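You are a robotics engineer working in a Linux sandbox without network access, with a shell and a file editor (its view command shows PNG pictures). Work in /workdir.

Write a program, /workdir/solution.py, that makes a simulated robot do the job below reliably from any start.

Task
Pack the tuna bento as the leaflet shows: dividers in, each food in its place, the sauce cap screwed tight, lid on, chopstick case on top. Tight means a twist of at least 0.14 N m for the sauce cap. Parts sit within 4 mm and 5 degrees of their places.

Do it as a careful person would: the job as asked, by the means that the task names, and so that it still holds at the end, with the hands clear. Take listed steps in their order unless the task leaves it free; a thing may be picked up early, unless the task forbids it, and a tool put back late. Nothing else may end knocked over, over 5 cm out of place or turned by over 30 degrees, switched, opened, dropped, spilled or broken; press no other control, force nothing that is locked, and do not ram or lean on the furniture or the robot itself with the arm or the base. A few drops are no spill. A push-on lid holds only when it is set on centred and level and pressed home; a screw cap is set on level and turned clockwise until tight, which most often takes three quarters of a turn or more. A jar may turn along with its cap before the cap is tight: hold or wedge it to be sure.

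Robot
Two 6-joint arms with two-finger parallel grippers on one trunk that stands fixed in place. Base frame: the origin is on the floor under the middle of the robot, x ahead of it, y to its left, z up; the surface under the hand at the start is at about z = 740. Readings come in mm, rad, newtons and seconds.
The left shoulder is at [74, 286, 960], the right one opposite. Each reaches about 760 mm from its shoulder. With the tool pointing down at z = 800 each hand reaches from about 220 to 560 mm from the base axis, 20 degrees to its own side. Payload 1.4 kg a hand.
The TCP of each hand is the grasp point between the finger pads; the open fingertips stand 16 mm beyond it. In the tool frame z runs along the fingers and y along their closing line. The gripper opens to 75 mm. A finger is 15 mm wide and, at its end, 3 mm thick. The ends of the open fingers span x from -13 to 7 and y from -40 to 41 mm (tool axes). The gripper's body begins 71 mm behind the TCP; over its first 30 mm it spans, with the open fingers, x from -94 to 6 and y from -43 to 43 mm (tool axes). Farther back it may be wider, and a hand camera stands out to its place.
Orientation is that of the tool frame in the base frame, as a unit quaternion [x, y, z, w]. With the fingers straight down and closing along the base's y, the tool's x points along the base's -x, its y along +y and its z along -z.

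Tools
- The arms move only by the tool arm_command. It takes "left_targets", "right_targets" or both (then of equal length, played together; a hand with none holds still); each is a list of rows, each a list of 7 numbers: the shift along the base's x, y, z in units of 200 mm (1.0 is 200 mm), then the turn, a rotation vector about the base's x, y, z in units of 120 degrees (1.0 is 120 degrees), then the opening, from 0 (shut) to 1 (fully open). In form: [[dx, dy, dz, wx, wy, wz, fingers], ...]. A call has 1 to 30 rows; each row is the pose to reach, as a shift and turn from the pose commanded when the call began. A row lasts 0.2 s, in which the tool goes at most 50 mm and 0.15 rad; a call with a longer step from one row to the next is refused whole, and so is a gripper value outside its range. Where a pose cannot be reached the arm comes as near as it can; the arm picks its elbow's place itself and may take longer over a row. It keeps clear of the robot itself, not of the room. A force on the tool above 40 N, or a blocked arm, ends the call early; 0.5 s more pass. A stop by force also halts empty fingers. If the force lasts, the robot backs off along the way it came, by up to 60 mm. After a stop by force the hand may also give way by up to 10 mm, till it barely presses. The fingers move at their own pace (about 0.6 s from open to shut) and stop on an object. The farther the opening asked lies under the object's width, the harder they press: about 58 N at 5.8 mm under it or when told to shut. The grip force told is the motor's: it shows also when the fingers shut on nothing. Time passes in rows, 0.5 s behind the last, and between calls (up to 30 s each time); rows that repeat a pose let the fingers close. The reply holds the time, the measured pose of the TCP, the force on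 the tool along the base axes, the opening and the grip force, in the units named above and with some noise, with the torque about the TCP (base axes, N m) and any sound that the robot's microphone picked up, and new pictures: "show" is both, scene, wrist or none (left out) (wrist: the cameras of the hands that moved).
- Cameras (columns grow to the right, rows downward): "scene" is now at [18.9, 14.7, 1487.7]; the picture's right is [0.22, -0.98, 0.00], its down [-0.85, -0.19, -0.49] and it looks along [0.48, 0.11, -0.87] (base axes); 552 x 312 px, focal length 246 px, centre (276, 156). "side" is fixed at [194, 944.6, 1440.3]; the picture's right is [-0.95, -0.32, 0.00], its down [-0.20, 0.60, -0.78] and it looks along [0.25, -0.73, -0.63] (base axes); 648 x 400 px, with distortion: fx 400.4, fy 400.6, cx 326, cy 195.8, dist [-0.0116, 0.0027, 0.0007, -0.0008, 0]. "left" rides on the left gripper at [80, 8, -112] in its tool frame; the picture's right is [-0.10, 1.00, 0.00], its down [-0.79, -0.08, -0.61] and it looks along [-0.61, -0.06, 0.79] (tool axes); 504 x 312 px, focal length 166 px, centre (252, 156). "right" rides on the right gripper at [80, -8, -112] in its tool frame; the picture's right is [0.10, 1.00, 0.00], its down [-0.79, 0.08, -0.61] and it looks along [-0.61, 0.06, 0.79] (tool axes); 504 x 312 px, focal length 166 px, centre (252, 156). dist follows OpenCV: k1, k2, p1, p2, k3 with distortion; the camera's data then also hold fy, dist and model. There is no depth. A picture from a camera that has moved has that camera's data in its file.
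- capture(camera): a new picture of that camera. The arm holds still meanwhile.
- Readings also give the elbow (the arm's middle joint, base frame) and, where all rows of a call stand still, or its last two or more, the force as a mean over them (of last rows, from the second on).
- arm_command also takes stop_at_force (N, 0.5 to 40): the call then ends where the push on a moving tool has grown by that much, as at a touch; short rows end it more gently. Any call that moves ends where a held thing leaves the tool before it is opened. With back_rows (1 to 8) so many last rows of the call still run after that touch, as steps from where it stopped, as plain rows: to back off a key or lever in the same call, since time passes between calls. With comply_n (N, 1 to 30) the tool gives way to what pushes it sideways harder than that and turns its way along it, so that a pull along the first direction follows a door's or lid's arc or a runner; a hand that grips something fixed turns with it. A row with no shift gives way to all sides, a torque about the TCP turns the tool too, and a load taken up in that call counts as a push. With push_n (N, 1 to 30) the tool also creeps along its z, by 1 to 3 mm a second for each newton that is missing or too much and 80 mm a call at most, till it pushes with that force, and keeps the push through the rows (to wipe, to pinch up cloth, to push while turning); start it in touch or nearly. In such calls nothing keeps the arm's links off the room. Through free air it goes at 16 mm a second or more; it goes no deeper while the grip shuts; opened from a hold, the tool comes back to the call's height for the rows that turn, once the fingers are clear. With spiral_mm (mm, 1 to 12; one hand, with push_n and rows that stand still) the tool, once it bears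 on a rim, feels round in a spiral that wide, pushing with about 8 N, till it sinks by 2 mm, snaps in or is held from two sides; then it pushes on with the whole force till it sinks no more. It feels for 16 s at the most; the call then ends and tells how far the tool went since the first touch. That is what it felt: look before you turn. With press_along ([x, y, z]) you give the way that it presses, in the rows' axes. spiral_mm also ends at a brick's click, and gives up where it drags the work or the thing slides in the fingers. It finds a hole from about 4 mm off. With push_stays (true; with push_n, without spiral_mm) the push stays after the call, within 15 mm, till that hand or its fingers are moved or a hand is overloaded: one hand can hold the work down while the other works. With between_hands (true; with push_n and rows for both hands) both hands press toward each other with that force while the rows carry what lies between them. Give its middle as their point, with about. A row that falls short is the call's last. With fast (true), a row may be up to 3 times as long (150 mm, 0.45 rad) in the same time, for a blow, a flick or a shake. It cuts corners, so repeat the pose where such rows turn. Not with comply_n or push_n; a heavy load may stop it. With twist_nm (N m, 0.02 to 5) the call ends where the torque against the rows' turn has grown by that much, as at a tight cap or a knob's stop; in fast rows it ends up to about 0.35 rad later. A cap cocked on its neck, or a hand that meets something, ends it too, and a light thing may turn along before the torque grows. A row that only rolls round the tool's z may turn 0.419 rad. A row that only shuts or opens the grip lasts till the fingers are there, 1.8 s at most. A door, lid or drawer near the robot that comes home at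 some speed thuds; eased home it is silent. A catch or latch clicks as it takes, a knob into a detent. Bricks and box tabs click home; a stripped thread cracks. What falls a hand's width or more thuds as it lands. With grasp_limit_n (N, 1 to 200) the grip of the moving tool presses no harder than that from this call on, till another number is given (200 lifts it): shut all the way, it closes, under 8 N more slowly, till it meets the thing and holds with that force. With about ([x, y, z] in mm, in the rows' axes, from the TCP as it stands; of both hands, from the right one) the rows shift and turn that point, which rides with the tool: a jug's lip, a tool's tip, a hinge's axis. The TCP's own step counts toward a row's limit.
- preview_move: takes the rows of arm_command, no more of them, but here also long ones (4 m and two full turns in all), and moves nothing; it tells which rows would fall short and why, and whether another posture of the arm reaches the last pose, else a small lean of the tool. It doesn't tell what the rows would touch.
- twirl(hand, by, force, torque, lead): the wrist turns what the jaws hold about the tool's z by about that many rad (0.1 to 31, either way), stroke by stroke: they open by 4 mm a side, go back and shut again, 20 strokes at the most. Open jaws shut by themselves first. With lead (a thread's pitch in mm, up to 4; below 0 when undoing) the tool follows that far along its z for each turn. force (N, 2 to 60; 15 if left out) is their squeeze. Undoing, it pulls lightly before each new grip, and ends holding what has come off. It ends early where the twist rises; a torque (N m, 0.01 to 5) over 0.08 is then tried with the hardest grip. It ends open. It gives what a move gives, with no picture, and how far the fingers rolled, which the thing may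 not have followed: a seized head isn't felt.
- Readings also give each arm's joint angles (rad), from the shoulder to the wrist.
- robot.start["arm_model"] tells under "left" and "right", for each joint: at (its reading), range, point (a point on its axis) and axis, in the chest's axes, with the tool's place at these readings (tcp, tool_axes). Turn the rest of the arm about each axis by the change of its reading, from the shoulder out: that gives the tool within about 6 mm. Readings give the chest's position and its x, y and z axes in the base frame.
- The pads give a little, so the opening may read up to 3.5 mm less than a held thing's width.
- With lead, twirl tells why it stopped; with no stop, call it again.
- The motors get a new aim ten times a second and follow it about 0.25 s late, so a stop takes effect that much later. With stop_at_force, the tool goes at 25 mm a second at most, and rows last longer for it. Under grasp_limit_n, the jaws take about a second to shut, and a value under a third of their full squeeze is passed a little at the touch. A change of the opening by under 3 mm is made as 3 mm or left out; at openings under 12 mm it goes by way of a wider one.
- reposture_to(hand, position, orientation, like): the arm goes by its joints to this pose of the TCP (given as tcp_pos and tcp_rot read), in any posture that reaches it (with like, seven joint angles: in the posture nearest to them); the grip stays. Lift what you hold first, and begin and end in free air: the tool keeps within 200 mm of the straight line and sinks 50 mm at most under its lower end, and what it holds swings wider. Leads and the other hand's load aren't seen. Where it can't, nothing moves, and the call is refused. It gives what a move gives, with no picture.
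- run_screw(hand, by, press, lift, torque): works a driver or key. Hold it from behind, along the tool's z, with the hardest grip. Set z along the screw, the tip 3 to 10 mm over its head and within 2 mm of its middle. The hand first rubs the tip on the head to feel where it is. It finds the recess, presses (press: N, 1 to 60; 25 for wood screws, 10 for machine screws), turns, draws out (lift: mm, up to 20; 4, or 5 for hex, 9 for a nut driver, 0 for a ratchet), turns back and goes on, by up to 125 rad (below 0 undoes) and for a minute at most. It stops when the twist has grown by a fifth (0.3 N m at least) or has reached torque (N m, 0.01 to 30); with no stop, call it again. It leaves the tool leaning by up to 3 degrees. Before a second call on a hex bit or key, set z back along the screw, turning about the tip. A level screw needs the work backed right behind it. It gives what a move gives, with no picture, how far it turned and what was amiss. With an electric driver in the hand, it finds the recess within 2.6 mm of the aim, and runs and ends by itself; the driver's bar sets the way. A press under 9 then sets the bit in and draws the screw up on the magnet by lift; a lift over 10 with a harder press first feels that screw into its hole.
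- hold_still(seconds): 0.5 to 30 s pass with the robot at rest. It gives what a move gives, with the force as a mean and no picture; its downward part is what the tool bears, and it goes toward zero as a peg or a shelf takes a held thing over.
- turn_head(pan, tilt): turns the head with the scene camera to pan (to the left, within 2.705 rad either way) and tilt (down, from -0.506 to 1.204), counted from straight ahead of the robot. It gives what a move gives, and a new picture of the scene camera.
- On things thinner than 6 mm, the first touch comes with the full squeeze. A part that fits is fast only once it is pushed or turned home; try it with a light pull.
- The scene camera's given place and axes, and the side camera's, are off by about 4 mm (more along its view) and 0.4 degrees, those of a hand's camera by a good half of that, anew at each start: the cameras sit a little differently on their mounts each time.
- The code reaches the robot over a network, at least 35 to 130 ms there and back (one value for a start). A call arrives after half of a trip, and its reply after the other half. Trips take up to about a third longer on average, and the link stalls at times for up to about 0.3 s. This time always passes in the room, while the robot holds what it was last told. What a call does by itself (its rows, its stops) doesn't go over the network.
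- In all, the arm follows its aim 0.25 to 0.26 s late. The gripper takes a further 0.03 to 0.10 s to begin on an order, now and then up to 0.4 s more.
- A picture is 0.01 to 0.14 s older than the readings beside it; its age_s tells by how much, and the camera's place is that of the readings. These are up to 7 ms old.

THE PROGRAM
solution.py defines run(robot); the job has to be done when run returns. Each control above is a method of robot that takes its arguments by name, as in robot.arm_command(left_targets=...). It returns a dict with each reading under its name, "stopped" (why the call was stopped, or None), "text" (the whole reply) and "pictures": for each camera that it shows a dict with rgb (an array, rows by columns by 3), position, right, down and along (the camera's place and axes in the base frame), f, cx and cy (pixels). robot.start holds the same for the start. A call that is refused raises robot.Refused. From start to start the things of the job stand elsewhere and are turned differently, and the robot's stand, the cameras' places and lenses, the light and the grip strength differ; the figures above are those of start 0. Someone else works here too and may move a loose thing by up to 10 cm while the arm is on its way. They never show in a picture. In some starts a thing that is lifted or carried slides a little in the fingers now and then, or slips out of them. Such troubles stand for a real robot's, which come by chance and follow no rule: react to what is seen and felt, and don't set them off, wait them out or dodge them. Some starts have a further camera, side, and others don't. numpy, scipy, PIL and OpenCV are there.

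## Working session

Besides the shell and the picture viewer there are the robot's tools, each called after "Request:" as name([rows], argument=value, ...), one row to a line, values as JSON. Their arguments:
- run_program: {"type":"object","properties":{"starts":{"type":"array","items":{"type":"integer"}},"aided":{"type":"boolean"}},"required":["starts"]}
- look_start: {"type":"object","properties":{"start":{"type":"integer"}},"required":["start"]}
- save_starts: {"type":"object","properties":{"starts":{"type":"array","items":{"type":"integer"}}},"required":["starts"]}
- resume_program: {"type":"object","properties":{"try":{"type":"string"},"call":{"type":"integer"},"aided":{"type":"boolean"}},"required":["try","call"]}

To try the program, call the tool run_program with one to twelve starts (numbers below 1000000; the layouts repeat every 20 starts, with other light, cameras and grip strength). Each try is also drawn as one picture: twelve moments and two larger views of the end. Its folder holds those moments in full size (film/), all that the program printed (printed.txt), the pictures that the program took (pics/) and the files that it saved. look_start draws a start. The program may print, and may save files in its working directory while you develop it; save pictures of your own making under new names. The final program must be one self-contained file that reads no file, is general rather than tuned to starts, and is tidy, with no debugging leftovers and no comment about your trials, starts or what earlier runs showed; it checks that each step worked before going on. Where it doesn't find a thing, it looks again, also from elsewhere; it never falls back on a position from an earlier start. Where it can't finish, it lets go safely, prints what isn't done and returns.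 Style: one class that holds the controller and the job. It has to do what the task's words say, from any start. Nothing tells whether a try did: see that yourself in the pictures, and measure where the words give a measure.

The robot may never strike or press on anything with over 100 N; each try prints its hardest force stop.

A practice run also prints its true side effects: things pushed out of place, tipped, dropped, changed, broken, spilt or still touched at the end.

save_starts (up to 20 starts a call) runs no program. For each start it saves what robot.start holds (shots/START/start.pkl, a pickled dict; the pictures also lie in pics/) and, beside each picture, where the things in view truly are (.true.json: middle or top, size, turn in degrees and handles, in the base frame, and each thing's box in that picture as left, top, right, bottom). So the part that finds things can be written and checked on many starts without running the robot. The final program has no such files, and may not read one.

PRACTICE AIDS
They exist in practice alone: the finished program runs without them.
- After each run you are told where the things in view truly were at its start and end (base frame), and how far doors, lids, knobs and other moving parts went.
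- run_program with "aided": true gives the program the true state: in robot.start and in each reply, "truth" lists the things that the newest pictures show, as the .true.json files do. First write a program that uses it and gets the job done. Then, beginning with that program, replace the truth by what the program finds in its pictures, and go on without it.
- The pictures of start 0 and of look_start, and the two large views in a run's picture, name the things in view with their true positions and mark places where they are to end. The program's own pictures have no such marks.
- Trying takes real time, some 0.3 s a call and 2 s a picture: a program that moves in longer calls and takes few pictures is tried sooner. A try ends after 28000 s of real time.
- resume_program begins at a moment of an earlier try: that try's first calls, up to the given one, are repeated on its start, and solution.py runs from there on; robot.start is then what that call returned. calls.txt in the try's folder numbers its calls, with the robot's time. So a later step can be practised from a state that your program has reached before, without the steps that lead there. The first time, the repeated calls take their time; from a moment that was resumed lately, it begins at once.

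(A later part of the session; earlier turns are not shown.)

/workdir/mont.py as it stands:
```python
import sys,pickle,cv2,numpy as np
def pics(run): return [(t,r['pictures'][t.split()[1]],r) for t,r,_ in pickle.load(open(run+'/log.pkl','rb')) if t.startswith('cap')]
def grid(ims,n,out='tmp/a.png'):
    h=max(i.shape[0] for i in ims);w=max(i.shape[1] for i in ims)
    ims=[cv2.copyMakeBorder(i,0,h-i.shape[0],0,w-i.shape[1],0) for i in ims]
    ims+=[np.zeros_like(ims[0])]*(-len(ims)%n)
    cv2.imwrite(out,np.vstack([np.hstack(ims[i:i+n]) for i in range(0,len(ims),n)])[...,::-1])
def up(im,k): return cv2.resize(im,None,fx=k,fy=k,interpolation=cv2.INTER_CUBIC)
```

```bash
cd /workdir; cat src/20_class.py src/25_track.py src/27_find.py
```

```text
# ---------------------------------------------------------------- the controller and the job

KINDS = (['box', 'lid', 'case', 'long divider'] + ['short divider'] * 2 + ['tuna'] * 3 + ['omelette'] * 2
         + ['rice ball'] * 2 + ['ginger cup', 'bean cup'] + ['roll'] * 2 + ['pot', 'cap'])
PARKED = {'left': np.array([1.25, -0.15, 1.5, 1.4, 0, 0]), 'right': np.array([-0.15, -0.4, 1.3, 1.4, 0, 0])}
JOINT_LEVER = np.array([400, 450, 450, 250, 180, 120])


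class BentoPacker:
    def __init__(self, robot):
        self.robot = robot
        self.rng = np.random.default_rng(0)
        self.arms = {hand: SimpleNamespace(q=None, goal=None, command=None, slack=np.zeros(6), width=75.0,
                                           opening=75.0, margin=45, errors=ERROR_MEAN.copy(),
                                           rows=np.arange(36) + 36 * k)
                     for k, hand in enumerate(SIDE)}
        self.things = [SimpleNamespace(kind=kind, shape=SHAPES[kind], pose=None, hand=None,
                                       rows=np.arange(6) + 72 + 6 * k) for k, kind in enumerate(KINDS)]
        self.box, self.lid, self.case = self.things[:3]
        self.pot, self.cap = self.things[-2:]
        self.cov = np.diag(np.r_[ERROR_SPREAD, ERROR_SPREAD, np.zeros(6 * len(KINDS))]**2)
        self.gains, self.fixtures, self.floors, self.board = {}, [], [], None
        self.take_readings(robot.start)

    # ------------------------------------------------------------ moving the arms

    def take_readings(self, reply):
        for hand, arm in self.arms.items():
            angles, side = reply[hand + '_joint angles'], SIDE[hand]
            tool = forward(hand, [-side * angles[0], angles[1], angles[3], angles[4],
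                                  side * (angles[5] - np.pi / 2), side * angles[6]])
            tool[:3, 3] = reply[hand + '_tcp_pos']
            self.joints_moved(arm, inverse(hand, tool))
            arm.width = reply[hand + '_width']
        return reply

    def joints_moved(self, arm, q):
        """Follows the joints' play; the wandering part of the errors is forgotten with the way covered."""
        if arm.q is not None:
            moved = np.sign(q - arm.q) * np.maximum(abs(q - arm.q) - 0.0015, 0)
            arm.slack = np.clip(arm.slack + moved / 0.003, -1, 1)
            kept, rows = np.exp(-norm(moved) / 0.6 - 0.2 * np.minimum(abs(moved) / 0.01, 1)), arm.rows[WANDER]
            arm.errors[WANDER] *= kept
            self.cov[rows] *= kept[:, None]
            self.cov[:, rows] *= kept
            self.cov[rows, rows] += (1 - kept**2) * ERROR_SPREAD[WANDER]**2
        arm.q = q
        if arm.command is None:
            arm.goal = q

    def tool(self, hand):
        arm = self.arms[hand]
        return true_tool(hand, arm.q, arm.slack, arm.errors)

    def joints_for(self, hand, tools):
        """The readings at which the tool truly has these poses, coming from where the arm is."""
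        arm, q = self.arms[hand], inverse(hand, tools)
        for _ in range(3):
            slack = np.clip(arm.slack + (q - arm.q) / 0.006, -1, 1)
            q = inverse(hand, forward(hand, q) @ inv(true_tool(hand, q, slack, arm.errors)) @ tools)
        return q

    def regain_command(self, hand):
        """Rows count from the commanded pose, which is unknown at the start and after a stop: set it anew."""
        arm = self.arms[hand]
        q = np.clip(arm.q, JOINT_LOW, JOINT_HIGH)
        tool = forward(hand, q)
        arm.command, arm.goal = q, q
        try:
            self.take_readings(self.robot.reposture_to(hand=hand, position=tool[:3, 3].tolist(),
                                                       orientation=Rotation.from_matrix(tool[:3, :3]).as_quat().tolist()))
        except self.robot.Refused:
            arm.command = arm.q

    def play(self, hand, commands, opening=None, **options):
        """Runs the arm through these joint commands; returns the last reply, or None if it was stopped."""
        arm = self.arms[hand]
        if arm.command is None:
            self.regain_command(hand)
        arm.opening = arm.opening if opening is None else float(np.clip(opening, 0, 75))
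        dense = [arm.command]
        for q in commands:
            step = untwist(inv(forward(hand, dense[-1])) @ forward(hand, q))
            count = int(max(norm(step[:3]) / 44, norm(step[3:]) / 0.135, abs(q - dense[-1]).max() / 0.15)) + 1
            dense += list(np.linspace(dense[-1], q, count + 1)[1:])
        for first in range(1, len(dense), 30):
            start, tools = forward(hand, arm.command), forward(hand, dense[first:first + 30])
            rows = np.c_[(tools - start)[:, :3, 3] / 200, untwist(tools @ inv(start))[:, 3:] / (120 * DEG),
                         np.full(len(tools), arm.opening / 75)]
            reply = self.take_readings(self.robot.arm_command(**{hand + '_targets': rows.tolist()}, **options))
            arm.command = dense[first + len(tools) - 1]
            if reply['stopped'] or any('out of reach' in key for key in reply):
                for each in self.arms.values():
                    each.command, each.goal = None, each.q
                return None
        return reply

    def follow(self, hand, path, opening=None, rest=2, **options):
        """Follows a path of readings, each joint led by as much as friction holds it back."""
        arm = self.arms[hand]
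        if arm.command is None:
            self.regain_command(hand)
        path = np.vstack([arm.goal, path])
        lag = friction_lag(hand, path)
        lead, commands = np.clip((arm.command - arm.goal) / lag[0], -1, 1), []
        for k in range(1, len(path)):
            lead = np.clip(lead + (path[k] - path[k - 1]) / 0.004, -1, 1)
            commands.append(path[k] + lead * lag[k])
        arm.goal = path[-1]
        return self.play(hand, commands + commands[-1:] * rest, opening, **options)

    def sweep(self, hand, way, pace):
        """A path by the joints through these angles, which slows down towards each of them."""
        path = [self.arms[hand].goal]
        for goal in way:
            start = path[-1]
            step = untwist(inv(forward(hand, start)) @ forward(hand, goal))
            count = max(norm(step[:3]) / 34, norm(step[3:]) / 0.11, abs(goal - start).max() / 0.11) / pace
            if count > 0.05:
                share = np.r_[np.linspace(0, 1 - 0.4 / max(count, 1), int(count) + 2)[1:], 1]
                path += list(start + share[:, None] * (goal - start))
        return path[1:] + path[-1:]

    def settle(self, hand, goal, tolerance=0.7, tries=5):
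        """Works the joints up to these readings against their friction."""
        arm = self.arms[hand]
        for attempt in range(tries):
            miss = untwist(inv(forward(hand, goal)) @ forward(hand, arm.q))
            if arm.command is None or max(norm(miss[:3]), norm(miss[3:]) * 125) < tolerance:
                break
            way, held, lag = goal - arm.q, arm.command - arm.q, friction_lag(hand, goal)
            lead = np.where(held * way > 0, np.maximum(abs(held) + 0.001 * attempt, 0.8 * lag), 0.85 * lag)
            command = np.where(abs(way) * JOINT_LEVER > 0.45 * tolerance, goal + np.sign(way) * lead, arm.command)
            self.play(hand, [command] * 3)
        arm.goal = goal

    # ------------------------------------------------------------ seeing

    def view_of(self, camera, picture):
        view = make_view(picture)
        if camera in self.arms:
            arm = self.arms[camera]
            self.joints_moved(arm, inverse(camera, view.pose @ inv(CAMERA_MOUNT[camera])))
            view.hand, view.q, view.slack = camera, arm.q, arm.slack
            mask_hand(view, arm.width)
        spots = np.c_[tuple(grid(np.linspace(-0.9, 0.9, 30), np.linspace(-0.95, 0.95, 70), [1]))] * BOARD_HALF
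        board = shift(470, 80, BOARD_Z - 5) if self.board is None else self.board
        pixels, seen = look_up(view, project(view, carry(inv(self.camera(view)) @ board, spots)))
        balance = board_balance(pixels[seen])
        if balance is not None:
            self.gains.setdefault(camera, []).append(balance)
        develop(view, picture['rgb'], np.median(self.gains.get(camera, [np.ones(3)])[-9:], 0))
        return view

    def picture(self, camera):
        return self.view_of(camera, self.robot.capture(camera=camera)['pictures'][camera])

    def camera(self, view):
        if view.hand is None:
            return view.pose
        errors = self.arms[view.hand].errors
        return true_tool(view.hand, view.q, view.slack, errors) @ true_mount(view.hand, errors)

    def where(self, thing):
        """A held thing's pose is kept in the tool's frame."""
        return thing.pose if thing.hand is None else self.tool(thing.hand) @ thing.pose

    def blocks(self, frame=np.eye(4), without=()):
        """The boxes that stand for all known things but these, in this frame."""
        known = [thing for thing in self.things if thing.pose is not None and all(thing is not x for x in without)]
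        into = [shift(*-thing.shape.boxes[:, 0].T) @ inv(self.where(thing)) @ frame for thing in known]
        return (np.concatenate(into + [np.zeros((0, 4, 4))]),
                np.concatenate([thing.shape.boxes[:, 1] for thing in known] + [np.zeros((0, 3))]))

    def sights(self, views, thing):
        return [(view, inv(self.camera(view)), self.blocks(self.camera(view), [thing])) for view in views]

    def spread(self, thing, pose, sideways, up, tilt, yaw):
        """Covariance in a thing's own frame, from spreads along and about the room's axes."""
        yaw = yaw if thing.shape.period or tilt_of(pose) > 1 else 0
        axes = np.kron(np.eye(2), pose[:3, :3])
        return axes.T @ np.diag(np.square([sideways, sideways, up, tilt, tilt, yaw])) @ axes

    def assume(self, thing, pose, cov, hand=None):
        """Starts a thing's estimate afresh."""
        thing.pose, thing.hand = pose, hand
        self.cov[thing.rows], self.cov[:, thing.rows] = 0, 0
        self.cov[np.ix_(thing.rows, thing.rows)] = cov

    def loosen(self, thing, sideways, up=0.0, tilt=0.0, yaw=0.0):
        self.cov[np.ix_(thing.rows, thing.rows)] += self.spread(thing, self.where(thing), sideways, up, tilt, yaw)

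    def expect(self, view, thing, change=np.zeros(42)):
        """The thing's pose in the camera's frame, and its slopes by the arm's errors and the thing's pose."""
        changes = change + np.vstack([np.zeros(42), 1e-5 * np.eye(42)])
        errors = self.arms[view.hand].errors + changes[:, :36]
        camera = true_mount(view.hand, errors)
        if thing.hand is None:
            camera = true_tool(view.hand, view.q, view.slack, errors) @ camera
        poses = inv(camera) @ thing.pose @ twist(changes[:, 36:])
        return poses[0], untwist(inv(poses[0]) @ poses[1:]).T / 1e-5

    def fuse(self, view, thing, seen, info, limit):
        """Kalman update with a pose seen by a hand's camera; refused if it surprises by more than limit."""
        rows = np.r_[self.arms[view.hand].rows, thing.rows]
        noise = np.diag(np.square([0.15] * 3 + [0.2 / thing.shape.half.max()] * 3))
        change = np.zeros(len(self.cov))
        for _ in range(3):
            expected, slopes = self.expect(view, thing, change[rows])
            news = untwist(inv(expected) @ seen) + slopes @ change[rows]
            shared = self.cov[:, rows] @ slopes.T
            trust = np.linalg.solve(np.eye(6) + info @ (1.01 * slopes @ shared[rows] + noise), info)
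            change = shared @ trust @ news
        if news @ trust @ news > limit:
            return False
        self.cov -= shared @ trust @ shared.T
        self.cov = (self.cov + self.cov.T) / 2
        for arm in self.arms.values():
            arm.errors = arm.errors + change[arm.rows]
        for other in self.things:
            if other.pose is not None:
                other.pose = other.pose @ twist(change[other.rows])
        return True

    def observe(self, view, thing, limit=35):
        """Looks for the thing where it is expected and takes in what the view shows; False if it isn't there."""
        rows = np.r_[self.arms[view.hand].rows, thing.rows]
        pose, slopes = self.expect(view, thing)
        cov = slopes @ self.cov[np.ix_(rows, rows)] @ slopes.T
        blocks = self.blocks(self.camera(view), [thing])
        if thing.hand and self.arms[view.hand].width > 18:
            view = SimpleNamespace(**{**vars(view), 'free': np.ones_like(view.free)})
        blur = np.sqrt(np.trace(cov[:3, :3]) + np.trace(cov[3:, 3:]) * thing.shape.half.max()**2)
        start, _, share = search([(view, np.eye(4), blocks)], thing.shape, pose, cov, self.rng,
                                 int(np.clip(2 * np.log(blur), 0, 7)))
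        if blur > 8:
            cov = cov * (8 / blur)**2 + np.diag(np.square([1.5] * 3 + [0.015] * 3))
        seen, info, found = fit_edges(view, thing.shape, start, 4 * cov, blocks,
                                      (8, 5, 3, 2, 2) if thing.shape.half.max() > 50 and blur > 4 else (3, 2, 2))
        self.stats = share, found, start, seen
        return share > 0.2 and found > 0.3 and self.fuse(view, thing, seen, info, limit)

    # ------------------------------------------------------------ finding

    def support(self, place):
        """Height of what lies under this place, and whether a step or a wall is near enough to lean on."""
        if self.board is None:
            return BOARD_Z, False
        if self.box.pose is not None and self.box.hand is None:
            inside = carry(inv(self.box.pose), np.array([[place[0], place[1], self.box.pose[2, 3]]]))[0]
            if (abs(inside) < self.box.shape.half).all():
                return carry(self.box.pose, inside[None] * [1, 1, 0] + [0, 0, FLOOR_Z])[0, 2], True
        beyond = (abs(carry(inv(self.board), np.array([[place[0], place[1], 0]]))[0, :2]) - BOARD_HALF[:2]).max()
        return (BOARD_Z if beyond < 0 else TABLE_Z), -8 < beyond < 26

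    def resting(self, thing, pose, height, sideways, yaw):
        """The pose at which the thing would rest at this place, and how sure that is."""
        level, leans = self.support(pose[:2, 3])
        pose = shift(z=level + height - pose[2, 3]) @ pose
        if thing.shape.half.max() > 50:
            return pose, self.spread(thing, pose, sideways, 3, 0.025, yaw)
        if leans:
            return shift(z=3 * (level != BOARD_Z)) @ pose, self.spread(thing, pose, sideways, 4, 0.22, yaw)
        return pose, self.spread(thing, pose, sideways, 1, 0.01, yaw)

    def candidates(self, views, thing, region, count):
        """Where a thing of this kind may be: area and share that agree, pose and its covariance."""
        sights, shape, found = self.sights(views, thing), thing.shape, []
        walls = lambda blocks: [part[blocks[1][:, :2].min(1) < (50 if shape.half.max() < 50 else 500)] for part in blocks]
        masked = [(covered(view, walls(blocks)), to_camera, blocks) for view, to_camera, blocks in sights]
        for way, (rest, height) in enumerate(resting_turns(shape)):
            top = BOARD_Z + (height if shape.half.max() > 50 else 2 * height - 2)
            for match in matches(masked, shape, rest, [*region, top], count):
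                pose, cov = self.resting(thing, match, height, 4 + shape.half.max() / 30, min(0.2, 5 / shape.half.max()))
                near = [sight for sight in masked if look_up(sight[0], project(sight[0], carry(sight[1], pose[None, :3, 3])))[1]
                        or shape.half.max() > 50]
                near = sorted(near, key=lambda sight: norm((sight[1] @ pose)[:3, 3]) / sight[0].f)[:3]
                if near:
                    pose, area, share = search(near, shape, pose, cov, self.rng)
                    outline = np.mean([outline_share(view, shape, to_camera @ pose, blocks) for view, to_camera, blocks in near])
                    found.append(SimpleNamespace(merit=area * share * outline * (0.8 if way else 1), share=share, pose=pose, cov=cov,
                                                 kind=thing.kind, outline=outline))
        return [each for each in found if each.share > 0.15 and each.outline > 0.25]

    def identify(self, views, things, region):
        """Gives these things the places that suit them best in the views; returns those that got none."""
        missing, found = list(things), []
        for thing in missing:
            thing.pose, thing.hand = None, None
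        for kind in sorted({thing.kind for thing in missing}):
            alike = [thing for thing in missing if thing.kind == kind]
            found += self.candidates(views, alike[0], region, len(alike) + 3)
        self.found = found
        for each in sorted(found, key=lambda each: -each.merit):
            thing = next((thing for thing in missing if thing.kind == each.kind), None)
            if thing is not None:
                core = carry(each.pose, corner_points(thing.shape) * 0.5)
                if distances(core, self.solids(room=False)).min() > 0:
                    self.assume(thing, each.pose, each.cov)
                    missing = [other for other in missing if other is not thing]
        return missing
```

```bash
cd /workdir; cat src/30_plan.py src/35_hands.py harness.py exp/e1.py mock.py
```

```text
    # ------------------------------------------------------------ keeping clear

    def solids(self, without=(), floor=True, room=True):
        solids = self.fixtures + self.floors * floor if room else []
        for thing in self.things:
            if thing.pose is not None and thing.hand is None and all(thing is not x for x in without):
                corner = 0 if thing.shape.period else thing.shape.half[0]
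                solids += [(thing.pose @ shift(*middle), half, corner) for middle, half in thing.shape.boxes]
        return solids

    def clearance(self, tools, balls, without=(), floor=True):
        return (distances(carry(tools, balls[:, :3]), self.solids(without, floor)) - balls[:, 3]).min(-1)

    def held(self, hand):
        return next((thing for thing in self.things if thing.hand == hand), None)

    def bulk(self, hand, opening):
        """Balls for the hand with what it holds."""
        thing, balls = self.held(hand), hand_points(opening, 8)
        if thing is not None:
            load = carry(thing.pose, corner_points(thing.shape))
            balls = np.r_[balls, np.c_[load, np.zeros(len(load))]]
        return balls

    def awkwardness(self, hand, tools):
        """How near these poses are to the ends of the arm's reach; infinite beyond them."""
        errors = self.arms[hand].errors
        q = inverse(hand, tools)
        q = q - errors[:6] - errors[6:12] * [0, 10, 5, 1, 0, 0]
        margin = joint_margin(q)
        return np.where(margin > 0.07, (0.3 - margin).clip(0) * 4 + (0.85 - q[..., 2]).clip(0) * 2, np.inf)

    def route(self, hand, goal, balls, margin):
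        """Joint angles to pass on the way to these, so that the hand keeps clear; None if there are none."""
        arm = self.arms[hand]
        ends = np.array([arm.goal, goal])
        tools = true_tool(hand, ends, 0, arm.errors)
        room = np.minimum(self.clearance(tools, balls), margin)
        inward = unit([60, 300 * SIDE[hand]] - tools[:, :2, 3])
        ways = [ends]
        for rise, pull in sorted(zip(*grid([0, 20, 45, 75, 110, 160, 220], [0, 40, 100, 170])), key=sum):
            raised = shift(*(pull * inward).T, tools[:, 2, 3].max() + rise - tools[:, 2, 3]) @ tools
            above = np.clip(self.joints_for(hand, raised), JOINT_LOW + 0.05, JOINT_HIGH - 0.05)
            ways.append(np.r_[ends[:1], above, ends[1:]])
        for way in ways:
            path = np.vstack([np.linspace(a, b, int((abs(b - a) * JOINT_LEVER).sum() / 15) + 2)
                              for a, b in zip(way, way[1:])])
            gone = np.r_[0, np.cumsum(norm(np.diff(path, axis=0) * JOINT_LEVER, axis=1))]
            needed = np.minimum(np.minimum(room[0] + 0.15 * gone, room[1] + 0.15 * (gone[-1] - gone)), margin) - 2
            if (self.clearance(true_tool(hand, path, 0, arm.errors), balls) > needed).all():
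                return way[1:]
        return None

    def travel(self, hand, goal, opening=None):
        """Takes the arm to these joint angles through free air."""
        arm = self.arms[hand]
        for _ in range(3):
            if arm.command is None:
                self.regain_command(hand)
            width = arm.width if self.held(hand) else max(arm.width, opening or 0)
            way = self.route(hand, goal, self.bulk(hand, width), arm.margin)
            if way is None:
                return False
            pace = 0.6 if self.held(hand) else 1.0
            if self.follow(hand, self.sweep(hand, way, pace), opening):
                return True
        return False

    def slide(self, hand, tool, speed=60, rest=2, **options):
        """Moves the tool straight to this pose, at about so many mm a second."""
        arm = self.arms[hand]
        if arm.command is None:
            self.regain_command(hand)
        path = self.joints_for(hand, straight(true_tool(hand, arm.goal, arm.slack, arm.errors), tool, speed / 5))
        return self.follow(hand, np.clip(path, JOINT_LOW, JOINT_HIGH), rest=rest, **options)

    def park(self, hand):
        if abs(self.arms[hand].q - PARKED[hand]).max() > 0.1:
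            self.travel(hand, PARKED[hand], 75)

    # ------------------------------------------------------------ choosing views

    def outlooks(self, hand, points, heights, count=4000):
        """Random clear postures, and the share of the points that each one's camera sees beside the fingers."""
        arm, draw = self.arms[hand], lambda low, high: self.rng.uniform(low, high, count)
        x, y = points[:, :2].mean(0)
        reach = heights[1] - BOARD_Z
        tools = (shift(x + draw(-reach - 60, reach / 2), y + draw(-reach - 60, reach + 60), draw(*heights))
                 @ turn(2, draw(-np.pi, np.pi)) @ turn(0, draw(-0.4, 0.4)) @ turn(1, draw(-0.4, 0.4)) @ FLIP)
        tools = tools[np.isfinite(self.awkwardness(hand, tools))]
        seen = carry(inv(tools @ CAMERA_MOUNT[hand]), points)
        u, v = np.moveaxis(seen[..., :2] / seen[..., 2:].clip(1), -1, 0)
        share = ((abs(u) < 1.35) & (abs(v) < 0.8) & ((v < -0.22) | (abs(u) > 0.75 + v))).mean(1)
        best = np.argsort(-share, kind='stable')[:150]
        best = best[self.clearance(tools[best], self.bulk(hand, 75)) > arm.margin]
        return tools[best], share[best]

    def calibrate(self, hand, count=7):
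        """Learns the arm's errors from views of the box's rim in postures that differ much."""
        arm, visited = self.arms[hand], [self.arms[hand].q]
        for _ in range(2 * count):
            rim = carry(self.box.pose, corner_points(self.box.shape, 60))
            tools, share = self.outlooks(hand, rim[rim[:, 2] > self.box.pose[2, 3]], (850, 1000), 12000)
            q = self.joints_for(hand, tools[share >= min(0.75, share.max(initial=0))])
            novelty = norm((q[:, None] - np.array(visited)) * [2, 1.5, 1.5, 2, 2, 0.6], axis=2).min(1)
            goal = q[np.argmax(novelty - 0.2 * abs(q - arm.q).max(1))]
            if self.travel(hand, goal, 75) and self.observe(self.picture(hand), self.box):
                visited.append(goal)
                arm.margin = max(15, 45 - 8 * (len(visited) - 1))
            if len(visited) > count:
                return True
        return False

    # ------------------------------------------------------------ taking and setting down

    def set_room(self, rack):
        """The board, the table, the leaflet and the wall, by the pose of the long divider's place in the rack."""
        self.board = rack @ shift(57, 4.5, -22)
        self.floors = [(self.board, BOARD_HALF, 0), (shift(0, 0, TABLE_Z - 50), np.array([2e3, 2e3, 50]), 0)]
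        self.fixtures = [(rack @ shift(x, y, -12), np.array([8.0, 7, 5]), 0)
                         for x, span in ((0, 70), (-38, 49), (-76, 49)) for y in (-span, span)]
        self.fixtures += [(rack @ shift(270, 0, -27) @ turn(1, 28 * DEG) @ shift(15, 0, 150), np.array([15.0, 260, 155]), 0),
                          (rack @ shift(0, -800, 0), np.array([900.0, 100, 900]), 0),
                          (shift(0, 0, 700), np.array([165.0, 480, 195]), 0)]

    def aim(self, hand, target, watch, tolerance=0.8, looks=3):
        """Brings the tool to target(), looking anew at the watched things after each move."""
        for _ in range(looks):
            self.settle(hand, self.joints_for(hand, target()), tolerance)
            view = self.picture(hand)
            if not all([self.observe(view, thing) for thing in watch]):
                return False
            miss = untwist(inv(target()) @ self.tool(hand))
            if max(norm(miss[:3]), norm(miss[3:]) * 125) < 1.5 * tolerance:
                break
        return True

    def fingers(self, hand, opening, force=200):
        arm = self.arms[hand]
        if arm.command is None:
            self.regain_command(hand)
        self.play(hand, [arm.command] * 3, opening, grasp_limit_n=force)
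        return arm.width

    def grasp(self, hand, thing, grip):
        """Closes on the thing; its pose is from now on kept in the tool's frame."""
        width = self.fingers(hand, 0, grip.force)
        if not grip.width - 4.5 < width < grip.width + 3:
            return False
        slip = untwist(inv(self.tool(hand)) @ thing.pose @ grip.pose) * [1, 0, 1, 0, 1, 0]
        pose = twist(slip) @ inv(grip.pose)
        turned = np.kron(np.eye(2), pose[:3, :3])
        lever = np.eye(6)
        lever[:3, 3:] = np.cross(pose[:3, 3], np.eye(3))
        cov = lever @ np.diag(np.square([1.2, 0.5, 1.2] + list(grip.wobble))) @ lever.T
        self.assume(thing, pose, turned.T @ cov @ turned, hand)
        return True

    def release(self, hand, opening):
        thing = self.held(hand)
        pose = self.where(thing)
        self.assume(thing, pose, self.spread(thing, pose, 2, 2, 0.03, 0.04))
        self.fingers(hand, opening)


# ======== dev harness
import pickle, time, traceback
np.set_printoptions(precision=1, suppress=True, linewidth=170)
NAME={'bento box':'box','seared tuna slice':'tuna','omelette slice':'omelette','cucumber roll':'roll','bento lid':'lid'}
U=np.array([1,1,1,1/DEG,1/DEG,1/DEG])
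def tpose(t): return shift(*t['centre'])@turn(2,t['yaw']*DEG)
class Tap:
    def __init__(s,robot): s._r=robot; s.start=robot.start; s.Refused=robot.Refused; s.n=0; s.t=robot.start.get('t',0); s.last=dict(robot.start); s.f=open('calls.pkl','wb'); s.packer=None
    def __getattr__(s,name):
        def call(**kw):
            s.n+=1
            try: r=getattr(s._r,name)(**kw)
            except s.Refused as e: print(f'[{s.n}] REFUSED',name,str(e)[:200]); raise
            s.last.update({k:v for k,v in r.items() if k!='pictures'}); s.t=r.get('t',s.t); s.pics=r.get('pictures')
            odd={k:v for k,v in r.items() if 'out of reach' in k or 'sound' in k or 'hear' in k or (k=='stopped' and v)}
            if odd: print(f'[{s.n}] t={s.t}',name,str(odd)[:230])
            pickle.dump((s.n,name,kw,{k:v for k,v in r.items() if k not in('pictures','truth')}),s.f); s.f.flush()
            return r
        return call
class Dev(BentoPacker):
    def __init__(s,robot):
        s.obs=open('obs.pkl','wb'); s.quiet=False; s.t0=time.time(); super().__init__(Tap(robot))
    def say(s,*a): print(f'[{s.robot.n}] t={s.robot.t:.0f}',*a)
    def truth(s,kind): return [t for t in s.robot.last.get('truth',[]) if NAME.get(t['name'],t['name'])==kind]
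    def of(s,kind): return [t for t in s.things if t.kind==kind]
    def from_truth(s):
        for kind in set(KINDS):
            for th,t in zip(s.of(kind),sorted(s.truth(kind),key=lambda t:-t['centre'][0])):
                P=tpose(t); flat=t['tilt']==0; s.assume(th,P,s.spread(th,P,4,.6 if flat else 3,.005 if flat else .03 if t['tilt']<5 else .3,.03))
        s.set_room(shift(*s.of('long divider')[0].pose[:3,3]))
    def view_of(s,camera,picture):
        v=super().view_of(camera,picture); v.n=s.robot.n; v.camera=camera; v.width=s.arms[camera].width if camera in s.arms else 0; v.gains=np.median(s.gains.get(camera,[np.ones(3)])[-9:],0); return v
    def observe(s,view,thing,*a,**k):
        rows=np.r_[s.arms[view.hand].rows,thing.rows]; M0,J=s.expect(view,thing); cov=J@s.cov[np.ix_(rows,rows)]@J.T; blocks=s.blocks(s.camera(view),[thing])
        ok=super().observe(view,thing,*a,**k); M1,_=s.expect(view,thing)
        pickle.dump(dict(n=view.n,hand=view.hand,width=view.width,gains=view.gains,kind=thing.kind,held=thing.hand,M0=M0,M1=M1,cov=cov,ok=ok,blocks=blocks,cam=s.camera(view)),s.obs); s.obs.flush()
        if not(s.quiet and ok): s.say(' see',thing.kind,'held' if thing.hand else '',untwist(inv(M0)@M1)*U if ok else 'FAILED')
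        return ok
    def force(s,hand='left'): return np.array(s.robot.last.get(hand+'_mean force',s.robot.last[hand+'_ft_force']))
    def save(s,name):
        pickle.dump({k:v for k,v in vars(s).items() if k not in('robot','obs','t0')},open(name+'.state','wb')); s.say('state saved',name)
    def load(s,path):
        d=pickle.load(open(path,'rb')); vars(s).update(d)
        for t in s.things: t.shape=SHAPES[t.kind]
MOCK=False
def run(robot):
    s=Dev(robot)
    try: experiment(s)
    except Exception: print(''.join(traceback.format_exc().splitlines(True)[-7:])[-900:])
    s.say('end; real',round(time.time()-s.t0),'cpu',round(time.process_time()))
def move_box(s):
    h='left'; box=s.box
    G=np.array([turn(2,a)@shift(0,-85.8,20)@turn(2,f)@turn(0,0)@FLIP@shift(2) for a in(0,np.pi) for f in(0,np.pi)])
    goals=np.array([shift(x,y,777.5)@turn(2,yaw_of(box.pose)+a) for x in(460,470) for y in(100,140,170,200) for a in(.6,-.6)])
    pts=corner_points(box.shape); goals=goals[s.clearance(goals,np.c_[pts,0*pts[:,0]],[box],False)>8]
    c=s.awkwardness(h,box.pose@G)[:,None]+s.awkwardness(h,goals[None]@G[:,None]); i,j=np.unravel_index(c.argmin(),c.shape); s.say('grip',i,goals[j][:3,3],c.min())
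    grip=SimpleNamespace(pose=G[i],width=4.2,force=200,wobble=(.03,.03,.01))
    s.travel(h,s.joints_for(h,box.pose@grip.pose@shift(z=-45)),30)
    s.aim(h,lambda:box.pose@grip.pose@shift(z=-45),[box]); s.slide(h,box.pose@grip.pose); s.aim(h,lambda:box.pose@grip.pose,[box])
    s.say('grasp',s.grasp(h,box,grip),s.arms[h].width,s.force()); 
    if box.hand:
        s.observe(s.picture(h),box); z0=s.tool(h)[2,3]
        s.slide(h,shift(z=60)@s.tool(h)); s.say('lifted',s.tool(h)[2,3]-z0,s.force()); s.observe(s.picture(h),box); s.say('box tilt',tilt_of(s.where(box))/DEG)
        s.slide(h,shift(z=60)@goals[j]@inv(box.pose)); s.observe(s.picture(h),box)
        s.slide(h,goals[j]@inv(box.pose)); s.observe(s.picture(h),box); s.say('down',s.where(box)[:3,3],s.force())
        s.release(h,30)
    s.slide(h,shift(z=60)@s.tool(h)); s.observe(s.picture(h),box); s.say('box',box.pose[:3,3],yaw_of(box.pose)/DEG)
def divider(s,th,seat,offsets):
    h='left'; box=s.box
    G=np.array([shift(x,0,13)@turn(2,f)@FLIP@shift(2) for x,f in offsets]); seats=np.array([seat,seat@turn(2,np.pi)])
    c=s.awkwardness(h,th.pose@G)[:,None]+s.awkwardness(h,box.pose@seats[None]@G[:,None]); i,j=np.unravel_index(c.argmin(),c.shape); s.say('grip',i,j,c.min()); seat=seats[j]
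    grip=SimpleNamespace(pose=G[i],width=5,force=200,wobble=(.02,.02,.01))
    s.travel(h,s.joints_for(h,th.pose@grip.pose@shift(z=-35)),30)
    s.aim(h,lambda:th.pose@grip.pose@shift(z=-35),[th]); s.slide(h,th.pose@grip.pose); s.aim(h,lambda:th.pose@grip.pose,[th])
    s.say('grasp',s.grasp(h,th,grip),s.arms[h].width); s.observe(s.picture(h),th)
    s.slide(h,shift(z=55)@s.tool(h)); s.observe(s.picture(h),th); s.say('in hand',untwist(th.pose@grip.pose)*U)
    at=lambda z:box.pose@shift(z=z)@seat@inv(th.pose)
    s.travel(h,s.joints_for(h,at(62))); s.aim(h,lambda:at(56),[box],.5); s.slide(h,at(44),20); s.aim(h,lambda:at(44),[box],.5)
    for z in(38,32,26,20,14,8,2,-4,-10):
        s.slide(h,at(z),15); s.observe(s.picture(h),box); s.say(z,untwist(inv(box.pose@seat)@s.where(th))*U,s.force())
    s.slide(h,at(0),15); s.release(h,16); s.slide(h,shift(z=60)@s.tool(h)); s.observe(s.picture(h),box); s.say(s.truth(th.kind),s.truth('box'))
def experiment(s):
    s.from_truth(); h='left'; s.park('right'); s.calibrate(h); s.say('cal',s.arms[h].errors[:6]/DEG); s.quiet=True
    if s.box.pose[1,3]<200: return move_box(s)
    divider(s,s.of('long divider')[0],shift(z=-4.5),[(0,0),(0,np.pi)])
    divider(s,s.of('short divider')[0],shift(40.2,0,-4.5)@turn(2,np.pi/2),[(20,0),(-20,np.pi)])
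"""kinematic mock: python mock.py START...  (runs solution.py with vision stubbed)"""
import os,sys,pickle,json,time; os.environ['OMP_NUM_THREADS']=os.environ['OPENBLAS_NUM_THREADS']='1'
sys.path.insert(0,'/workdir'); os.makedirs('/workdir/tmp/mock',exist_ok=True); os.chdir('/workdir/tmp/mock')
import solution as S; from solution import *
class Mock:
    class Refused(Exception): pass
    def __init__(s,n):
        s.start=pickle.load(open(f'/workdir/shots/{n}/start.pkl','rb')); s.t=0; s.n=n
        s.start['truth']=pickle.load(open('/workdir/tmp/truths.pkl','rb'))[n]
        p=S.BentoPacker(SimpleNamespace(start=s.start)); s.cmd={h:a.q.copy() for h,a in p.arms.items()}; s.q={h:q.copy() for h,q in s.cmd.items()}; s.w={h:75. for h in SIDE}; s.want=0
    def reply(s):
        r=dict(t=s.t,stopped=None,pictures={})
        for h,q in s.q.items():
            k=SIDE[h]; r[h+'_joint angles']=[-k*q[0],q[1],0,q[2],q[3],k*q[4]+np.pi/2,k*q[5]]; r[h+'_tcp_pos']=forward(h,q)[:3,3]; r[h+'_width']=s.w[h]; r[h+'_ft_force']=[0,0,0]; r[h+'_torque']=[0,0,0]
        return r
    def reposture_to(s,hand,position,orientation):
        T=shift(*position); T[:3,:3]=Rotation.from_quat(orientation).as_matrix(); s.cmd[hand]=inverse(hand,T); s.t+=.8; return s.reply()
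    def arm_command(s,**kw):
        for h in SIDE:
            rows=np.array(kw.get(h+'_targets',[]))
            if len(rows):
                T0=forward(h,s.cmd[h]); prev=T0; s.t+=.2*len(rows)+.6
                for r in rows:
                    T=twist(np.r_[0,0,0,r[3:6]*120*DEG])@T0; T[:3,3]=T0[:3,3]+r[:3]*200; d=untwist(inv(prev)@T); prev=T
                    assert norm(d[:3])<=50 and norm(d[3:])<=.15,d
                    q=s.cmd[h]=inverse(h,T); lag=friction_lag(h,q); s.q[h]=np.clip(s.q[h],q-lag,q+lag)
                    assert joint_margin(q)>-.03,('out of reach',h,q)
                s.w[h]=r[6]*75 or s.want
        return s.reply()
    def capture(s,camera): s.t+=.3; return dict(pictures={camera:None})
    def turn_head(s,**k): return s.reply()
    def twirl(s,**k): return s.reply()
    def hold_still(s,**k): return s.reply()
S.MOCK=True
S.Dev.view_of=lambda s,c,p:SimpleNamespace(hand=c,q=s.arms[c].q,slack=s.arms[c].slack,n=0)
S.Dev.observe=lambda s,v,t,*a,**k:True
_g=S.Dev.grasp
def grasp(s,hand,thing,grip): s.robot._r.want=grip.width; return _g(s,hand,thing,grip)
S.Dev.grasp=grasp
if __name__=='__main__':
    for n in sys.argv[1:]:
        t0=time.time(); m=Mock(int(n)); S.run(m); print(f'== start {n}: sim {m.t:.0f} s, cpu {time.time()-t0:.0f} s')
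```

View /workdir/start0/pics/000_side.png

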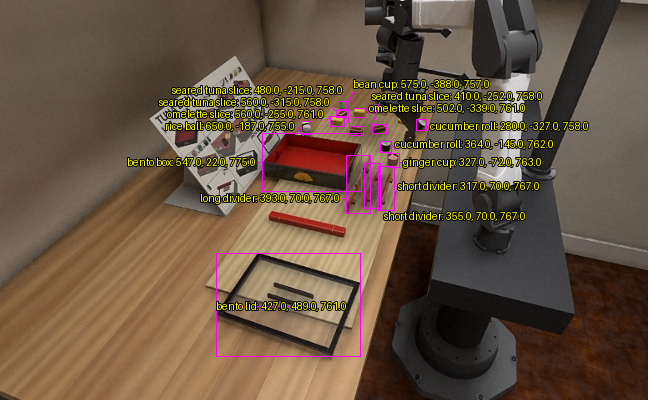

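```bash
cd /workdir; cat tmp/off.py tmp/ob.py tmp/t4.py; head -c 3000 tmp/summ.txt; ls runs | tail -30
```

```text
import os; os.environ['OMP_NUM_THREADS']=os.environ['OPENBLAS_NUM_THREADS']='1'
import sys,pickle,glob,time; sys.path.insert(0,'/workdir')
from lib import *; import lib
from mont import grid as mgrid,up
np.set_printoptions(precision=2,suppress=True,linewidth=190)
NAME={'bento box':'box','seared tuna slice':'tuna','omelette slice':'omelette','cucumber roll':'roll','bento lid':'lid'}
def tpose(t): return shift(*t['centre'])@turn(2,t['yaw']*DEG)
def load(run):
    L=pickle.load(open(run+'/log.pkl','rb')); s=BentoPacker(SimpleNamespace(start=L[0]['r'])); tr={}
    for t in L[0]['r']['truth']: tr.setdefault(NAME.get(t['name'],t['name']),[]).append(t)
    return L,s,tr
def replay(L,s):
    for e in L[1:]:
        if 'left_tcp_pos' in e['r']: s.take_readings(e['r'])
        for c,p in (e['r'].get('pictures') or {}).items():
            v=s.view_of(c,p); v.rgb=p['rgb']; yield e['tag'],v
def draw(im,v,shape,M,k=1,col=(0,255,255)):
    pts,px,n,_,_=edge_points(v,shape,M,(np.zeros((0,4,4)),np.zeros((0,3))))
    for p in px: cv2.circle(im,tuple(((p+.5)*k-.5).round().astype(int)),0 if k<4 else 1,col,-1)

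if os.path.exists('/workdir/tmp/a.png'): os.remove('/workdir/tmp/a.png')
from off import *
import json
def stream(path):
    f=open(path,'rb')
    while True:
        try: yield pickle.load(f)
        except Exception: return
def rundir(r): return sorted(glob.glob(f'runs/{r}*'))[0]
def pic(run,n,cam):
    j=json.load(open(f'{run}/pics/{n:03d}_{cam}.json')); j=j.get('camera',j); j['rgb']=cv2.imread(f'{run}/pics/{n:03d}_{cam}.png')[...,::-1].copy(); return j
import functools
@functools.cache
def files(run,cam):
    F=sorted([f for f in glob.glob(f'{run}/pics/*_{cam}.png') if '/000_' not in f],key=lambda f:int(f.split('/')[-1].split('_')[0]))
    N=[n for n,name,kw,r in stream(run+'/calls.pkl') if kw.get('camera')==cam or (name=='turn_head' and cam=='scene')]
    return dict(zip(N[::-1],F[::-1]) if len(F)>len(N) else zip(N,F))
def oview(run,o):
    rgb=cv2.imread(files(run,o['hand'])[o['n']])[...,::-1].copy()
    v=make_view(dict(rgb=rgb,position=[0,0,0],right=[1,0,0],down=[0,1,0],along=[0,0,1],f=166.2,cx=252,cy=156)); develop(v,rgb,np.ones(3) if o['gains'] is None else o['gains']); v.hand=o['hand']; v.rgb=rgb; mask_hand(v,o['width']); return v
def show(run,o,k=2,crop=None,Ms=('M0','M1')):
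    v=oview(run,o); im=up(v.rgb,k); sh=SHAPES[o['kind']]
    for M,c in zip(Ms,((0,0,255),(0,255,255))): draw(im,v,sh,o[M] if isinstance(M,str) else M,k,c)
    if crop:
        u,w=np.clip(project(v,o['M1'][:3,3]),crop,[504-crop,312-crop]).astype(int); im=im[(w-crop)*k:(w+crop)*k,(u-crop)*k:(u+crop)*k].copy()
    cv2.putText(im,f"{run[-6:]} {o['n']} {'ok' if o['ok'] else 'FAIL'}",(3,14),0,.5,(255,255,0),1); return im
from off import *
ims=[]; PC=pickle.load(open('tmp/potcap.pkl','rb')); SMALL=lambda s:[t for t in s.things if t.shape.half.max()<50]
def err(th,tr):
    t=min(tr[th.kind],key=lambda t:norm(t['centre']-th.pose[:3,3])); d=th.pose[:3,3]-t['centre']
    return t,norm(d[:2]),d[2],tilt_of(th.pose)*57,abs(wrap(yaw_of(th.pose)-t['yaw']*DEG,np.pi))*57*bool(th.shape.period)
for run in sorted(glob.glob('runs/01[12]_*')):
    if len(sys.argv)>1 and run.split('start')[1] not in sys.argv[1:]: continue
    L,s,tr=load(run); t0=time.time(); V=[]; out=[]
    for tag,v in replay(L,s):
        if tag=='head':
            rack=SimpleNamespace(kind='rack',shape=SHAPES['rack'],pose=None,hand=None,rows=s.things[3].rows); scene=v
            s.identify([v],[s.box],(200,-400,800,600)); s.things.append(rack); s.identify([v],[rack],(200,-400,800,600)); s.things.pop()
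            if rack.pose is None: print(run,'no rack'); break
            out.append('rack %.2f %.2f %.0f'%(max(s.found,key=lambda e:e.merit).share,max(s.found,key=lambda e:e.merit).outline,norm(rack.pose[:2,3]-max(tr['short divider'],key=lambda t:t['centre'][0])['centre'][:2])))
            P=shift(*rack.pose[:2,3],767)@turn(2,wrap(yaw_of(rack.pose)+np.pi/2,np.pi)); s.set_room(P@shift(38))
            for th,x in zip(s.things[3:6],(38,0,-38)): Q=P@shift(x)@turn(2,-np.pi/2); s.assume(th,Q,s.spread(th,Q,6,.5,.004,.02))
            s.loosen(s.box,5,0,0,.02)
        elif tag=='box':
            s.observe(v,s.box); V.append(v)
            if len(V)>4: [s.observe(v,th) for th in s.things[3:6]]
        elif v.hand: V.append(v); v.tag=tag
    x,y=s.things[3].pose[:2,3]; s.set_room(shift(x,y,767)); R=(x-150,y-520,x+330,y+600)
    VL=[v for v in V if v.hand=='left'][:7]+[v for v in V if getattr(v,'tag','')=='lid']; VR=[v for v in V if v.hand=='right'][:7]+[v for v in V if getattr(v,'tag','')=='over']
    t0=time.time(); miss=s.identify(VL,[s.lid,s.case],(x-170,y-50,x+330,y+600)); miss+=s.identify(VR+VL[:3],SMALL(s),(x-150,y-520,x+330,y+20))
    for th in s.things:
        if th.pose is not None and th.kind in tr:
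            t,e,dz,tl,dy=err(th,tr)
            if e>8 or abs(tl-t['tilt'])>12 or(dy>8 and tl<45): out.append(f"{th.kind} off {e:.0f} dz {dz:.0f} tilt {tl:.0f}/{t['tilt']} yaw {dy:.0f}")
    print(run[-2:],*out,'MISSING',[t.kind for t in miss],'pot tilt %.0f'%(tilt_of(s.pot.pose)*57 if s.pot.pose is not None else -1),'%.0fs'%(time.time()-t0),sep=' | ')
    im=up(scene.rgb,2)
    for th in s.things:
        if th.pose is not None: draw(im,scene,th.shape,inv(scene.pose)@th.pose,2); cv2.putText(im,th.kind[:2],tuple((project(scene,(inv(scene.pose)@th.pose)[:3,3])*2+[12,0]).astype(int)),0,.4,(0,0,255))
    ims.append(im[140:480,180:900])
mgrid(ims,2)
== start 0 ['scene', 'right', 'left', 'side'] [267.0, 58.8, 978.5] [326.5, -219.7, 977.3] [-0.1, 0.1, 960.1] [0.222, 1.058] [('scene', 245.9, (312, 552, 3)), ('right', 166.2, (312, 504, 3)), ('left', 166.2, (312, 504, 3)), ('side', 400.4, (400, 648, 3))]
    bean cup [575.0, -388.0, 757.0] [35.0, 35.0, 26.0] -12.0 20 [738.0, 777.0] 
    bento box [547.0, 22.0, 775.0] [247.0, 176.0, 55.0] -180.0 1 [745.0, 806.0] 
    bento lid [427.0, 489.0, 761.0] [247.0, 176.0, 22.0] -2.0 0 [750.0, 772.0] 
    cucumber roll [280.0, -327.0, 758.0] [32.0, 32.0, 24.0] -169.0 30 [738.0, 777.0] 
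    cucumber roll [364.0, -145.0, 762.0] [32.0, 32.0, 24.0] 75.0 0 [750.0, 774.0] 
    ginger cup [327.0, -72.0, 763.0] [35.0, 35.0, 26.0] -1.0 0 [750.0, 776.0] 
    long divider [393.0, 70.0, 767.0] [235.0, 5.0, 34.0] -90.0 0 [750.0, 784.0] 
    omelette slice [502.0, -339.0, 761.0] [26.0, 42.0, 22.0] 98.0 0 [750.0, 772.0] 
    omelette slice [560.0, -255.0, 761.0] [26.0, 42.0, 22.0] -90.0 0 [750.0, 772.0] 
    rice ball [645.0, -111.0, 754.0] [31.0, 48.0, 29.0] 19.0 0 [740.0, 769.0] 
    rice ball [650.0, -187.0, 755.0] [31.0, 48.0, 29.0] 32.0 90 [740.0, 771.0] 
    seared tuna slice [410.0, -252.0, 758.0] [22.0, 44.0, 16.0] -47.0 0 [750.0, 766.0] 
    seared tuna slice [480.0, -215.0, 758.0] [22.0, 44.0, 16.0] -90.0 0 [750.0, 766.0] 
    seared tuna slice [560.0, -315.0, 758.0] [22.0, 44.0, 16.0] -20.0 0 [750.0, 766.0] 
    short divider [317.0, 70.0, 767.0] [164.0, 5.0, 34.0] -90.0 0 [750.0, 784.0] 
    short divider [355.0, 70.0, 767.0] [164.0, 5.0, 34.0] -90.0 0 [750.0, 784.0] 
== start 1 ['scene', 'right', 'left', 'side'] [290.3, 165.7, 977.1] [271.3, -453.9, 1015.1] [-0.3, -0.1, 960.1] [0.286, 1.098] [('scene', 241.9, (312, 552, 3)), ('right', 166.2, (312, 504, 3)), ('left', 166.2, (312, 504, 3)), ('side', 537.3, (400, 648, 3))]
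    bean cup [322.0, -199.0, 763.0] [35.0, 35.0, 26.0] -81.0 0 [750.0, 776.0] 
    bento box [482.0, 255.0, 777.0] [247.0, 176.0, 55.0] 80.0 0 [750.0, 805.0] 
    bento lid [364.0, 567.0, 761.0] [247.0, 176.0, 22.0] -178.0 0 [750.0, 772.0] 
    cucumber roll [329.0, -116.0, 762.0] [32.0, 32.0, 24.0] -41.0 0 [750.0, 774.0] 
    cucumber roll [460.0, -284.0, 757.0] [32.0, 32.0, 24.0] 36.0 24 [737.0, 777.0] 
    ginger cup [280.0, -23.0, 763.0] [35.0, 35.0, 26.0] -59.0 0 [750.0, 776.0] 
    long divider [343.0, 170.0, 767.0] [235.0, 5.0, 34.0] -90.0 0 [750.0, 784.0] 
    omelette slice [396.0, -182.0, 761.0] [26.0, 42.0, 22.0] -70.0 0 [750.0, 772.0] 
    omelette slice [510.0, -155.0, 761.0] [26.0, 42.0, 22.0] -90.0 0 [750.0, 772.0] 
    rice ball [589.0, -168.0, 754.0] [31.0, 48.0, 29.0] 172.0 0 [740.0, 769.0] 
    rice ball [608.0, -26.0, 754.0] [31.0, 48.0, 29.0] 62.0 0 [740.0, 769.0] 
    seared tuna slice [306.0, -287.0, 753.0] [22.0, 44.0, 16.0] 54.0 16 [740.0, 767.0] 
    seared tuna slice [430.0, -115.0, 758.0] [22.0, 44.0, 16.0] -90.0 0 [750.0, 766.0] 
    seared tuna slice [456.0, -175.0, 758.0] [22.0, 44.0, 16.0] -3.0 0 [750.0, 766.0] 002_start1
003_start4
004_start4
005_start4
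006_start4
007_start24
007_start4
008_start4
009_start4
010_start4
011_start0
011_start9
012_start11
012_start13
012_start16
012_start18
012_start19
012_start2
012_start3
012_start5
012_start6
012_start7
013_start21
013_start24
013_start30
014_start21
014_start24
014_start41
```

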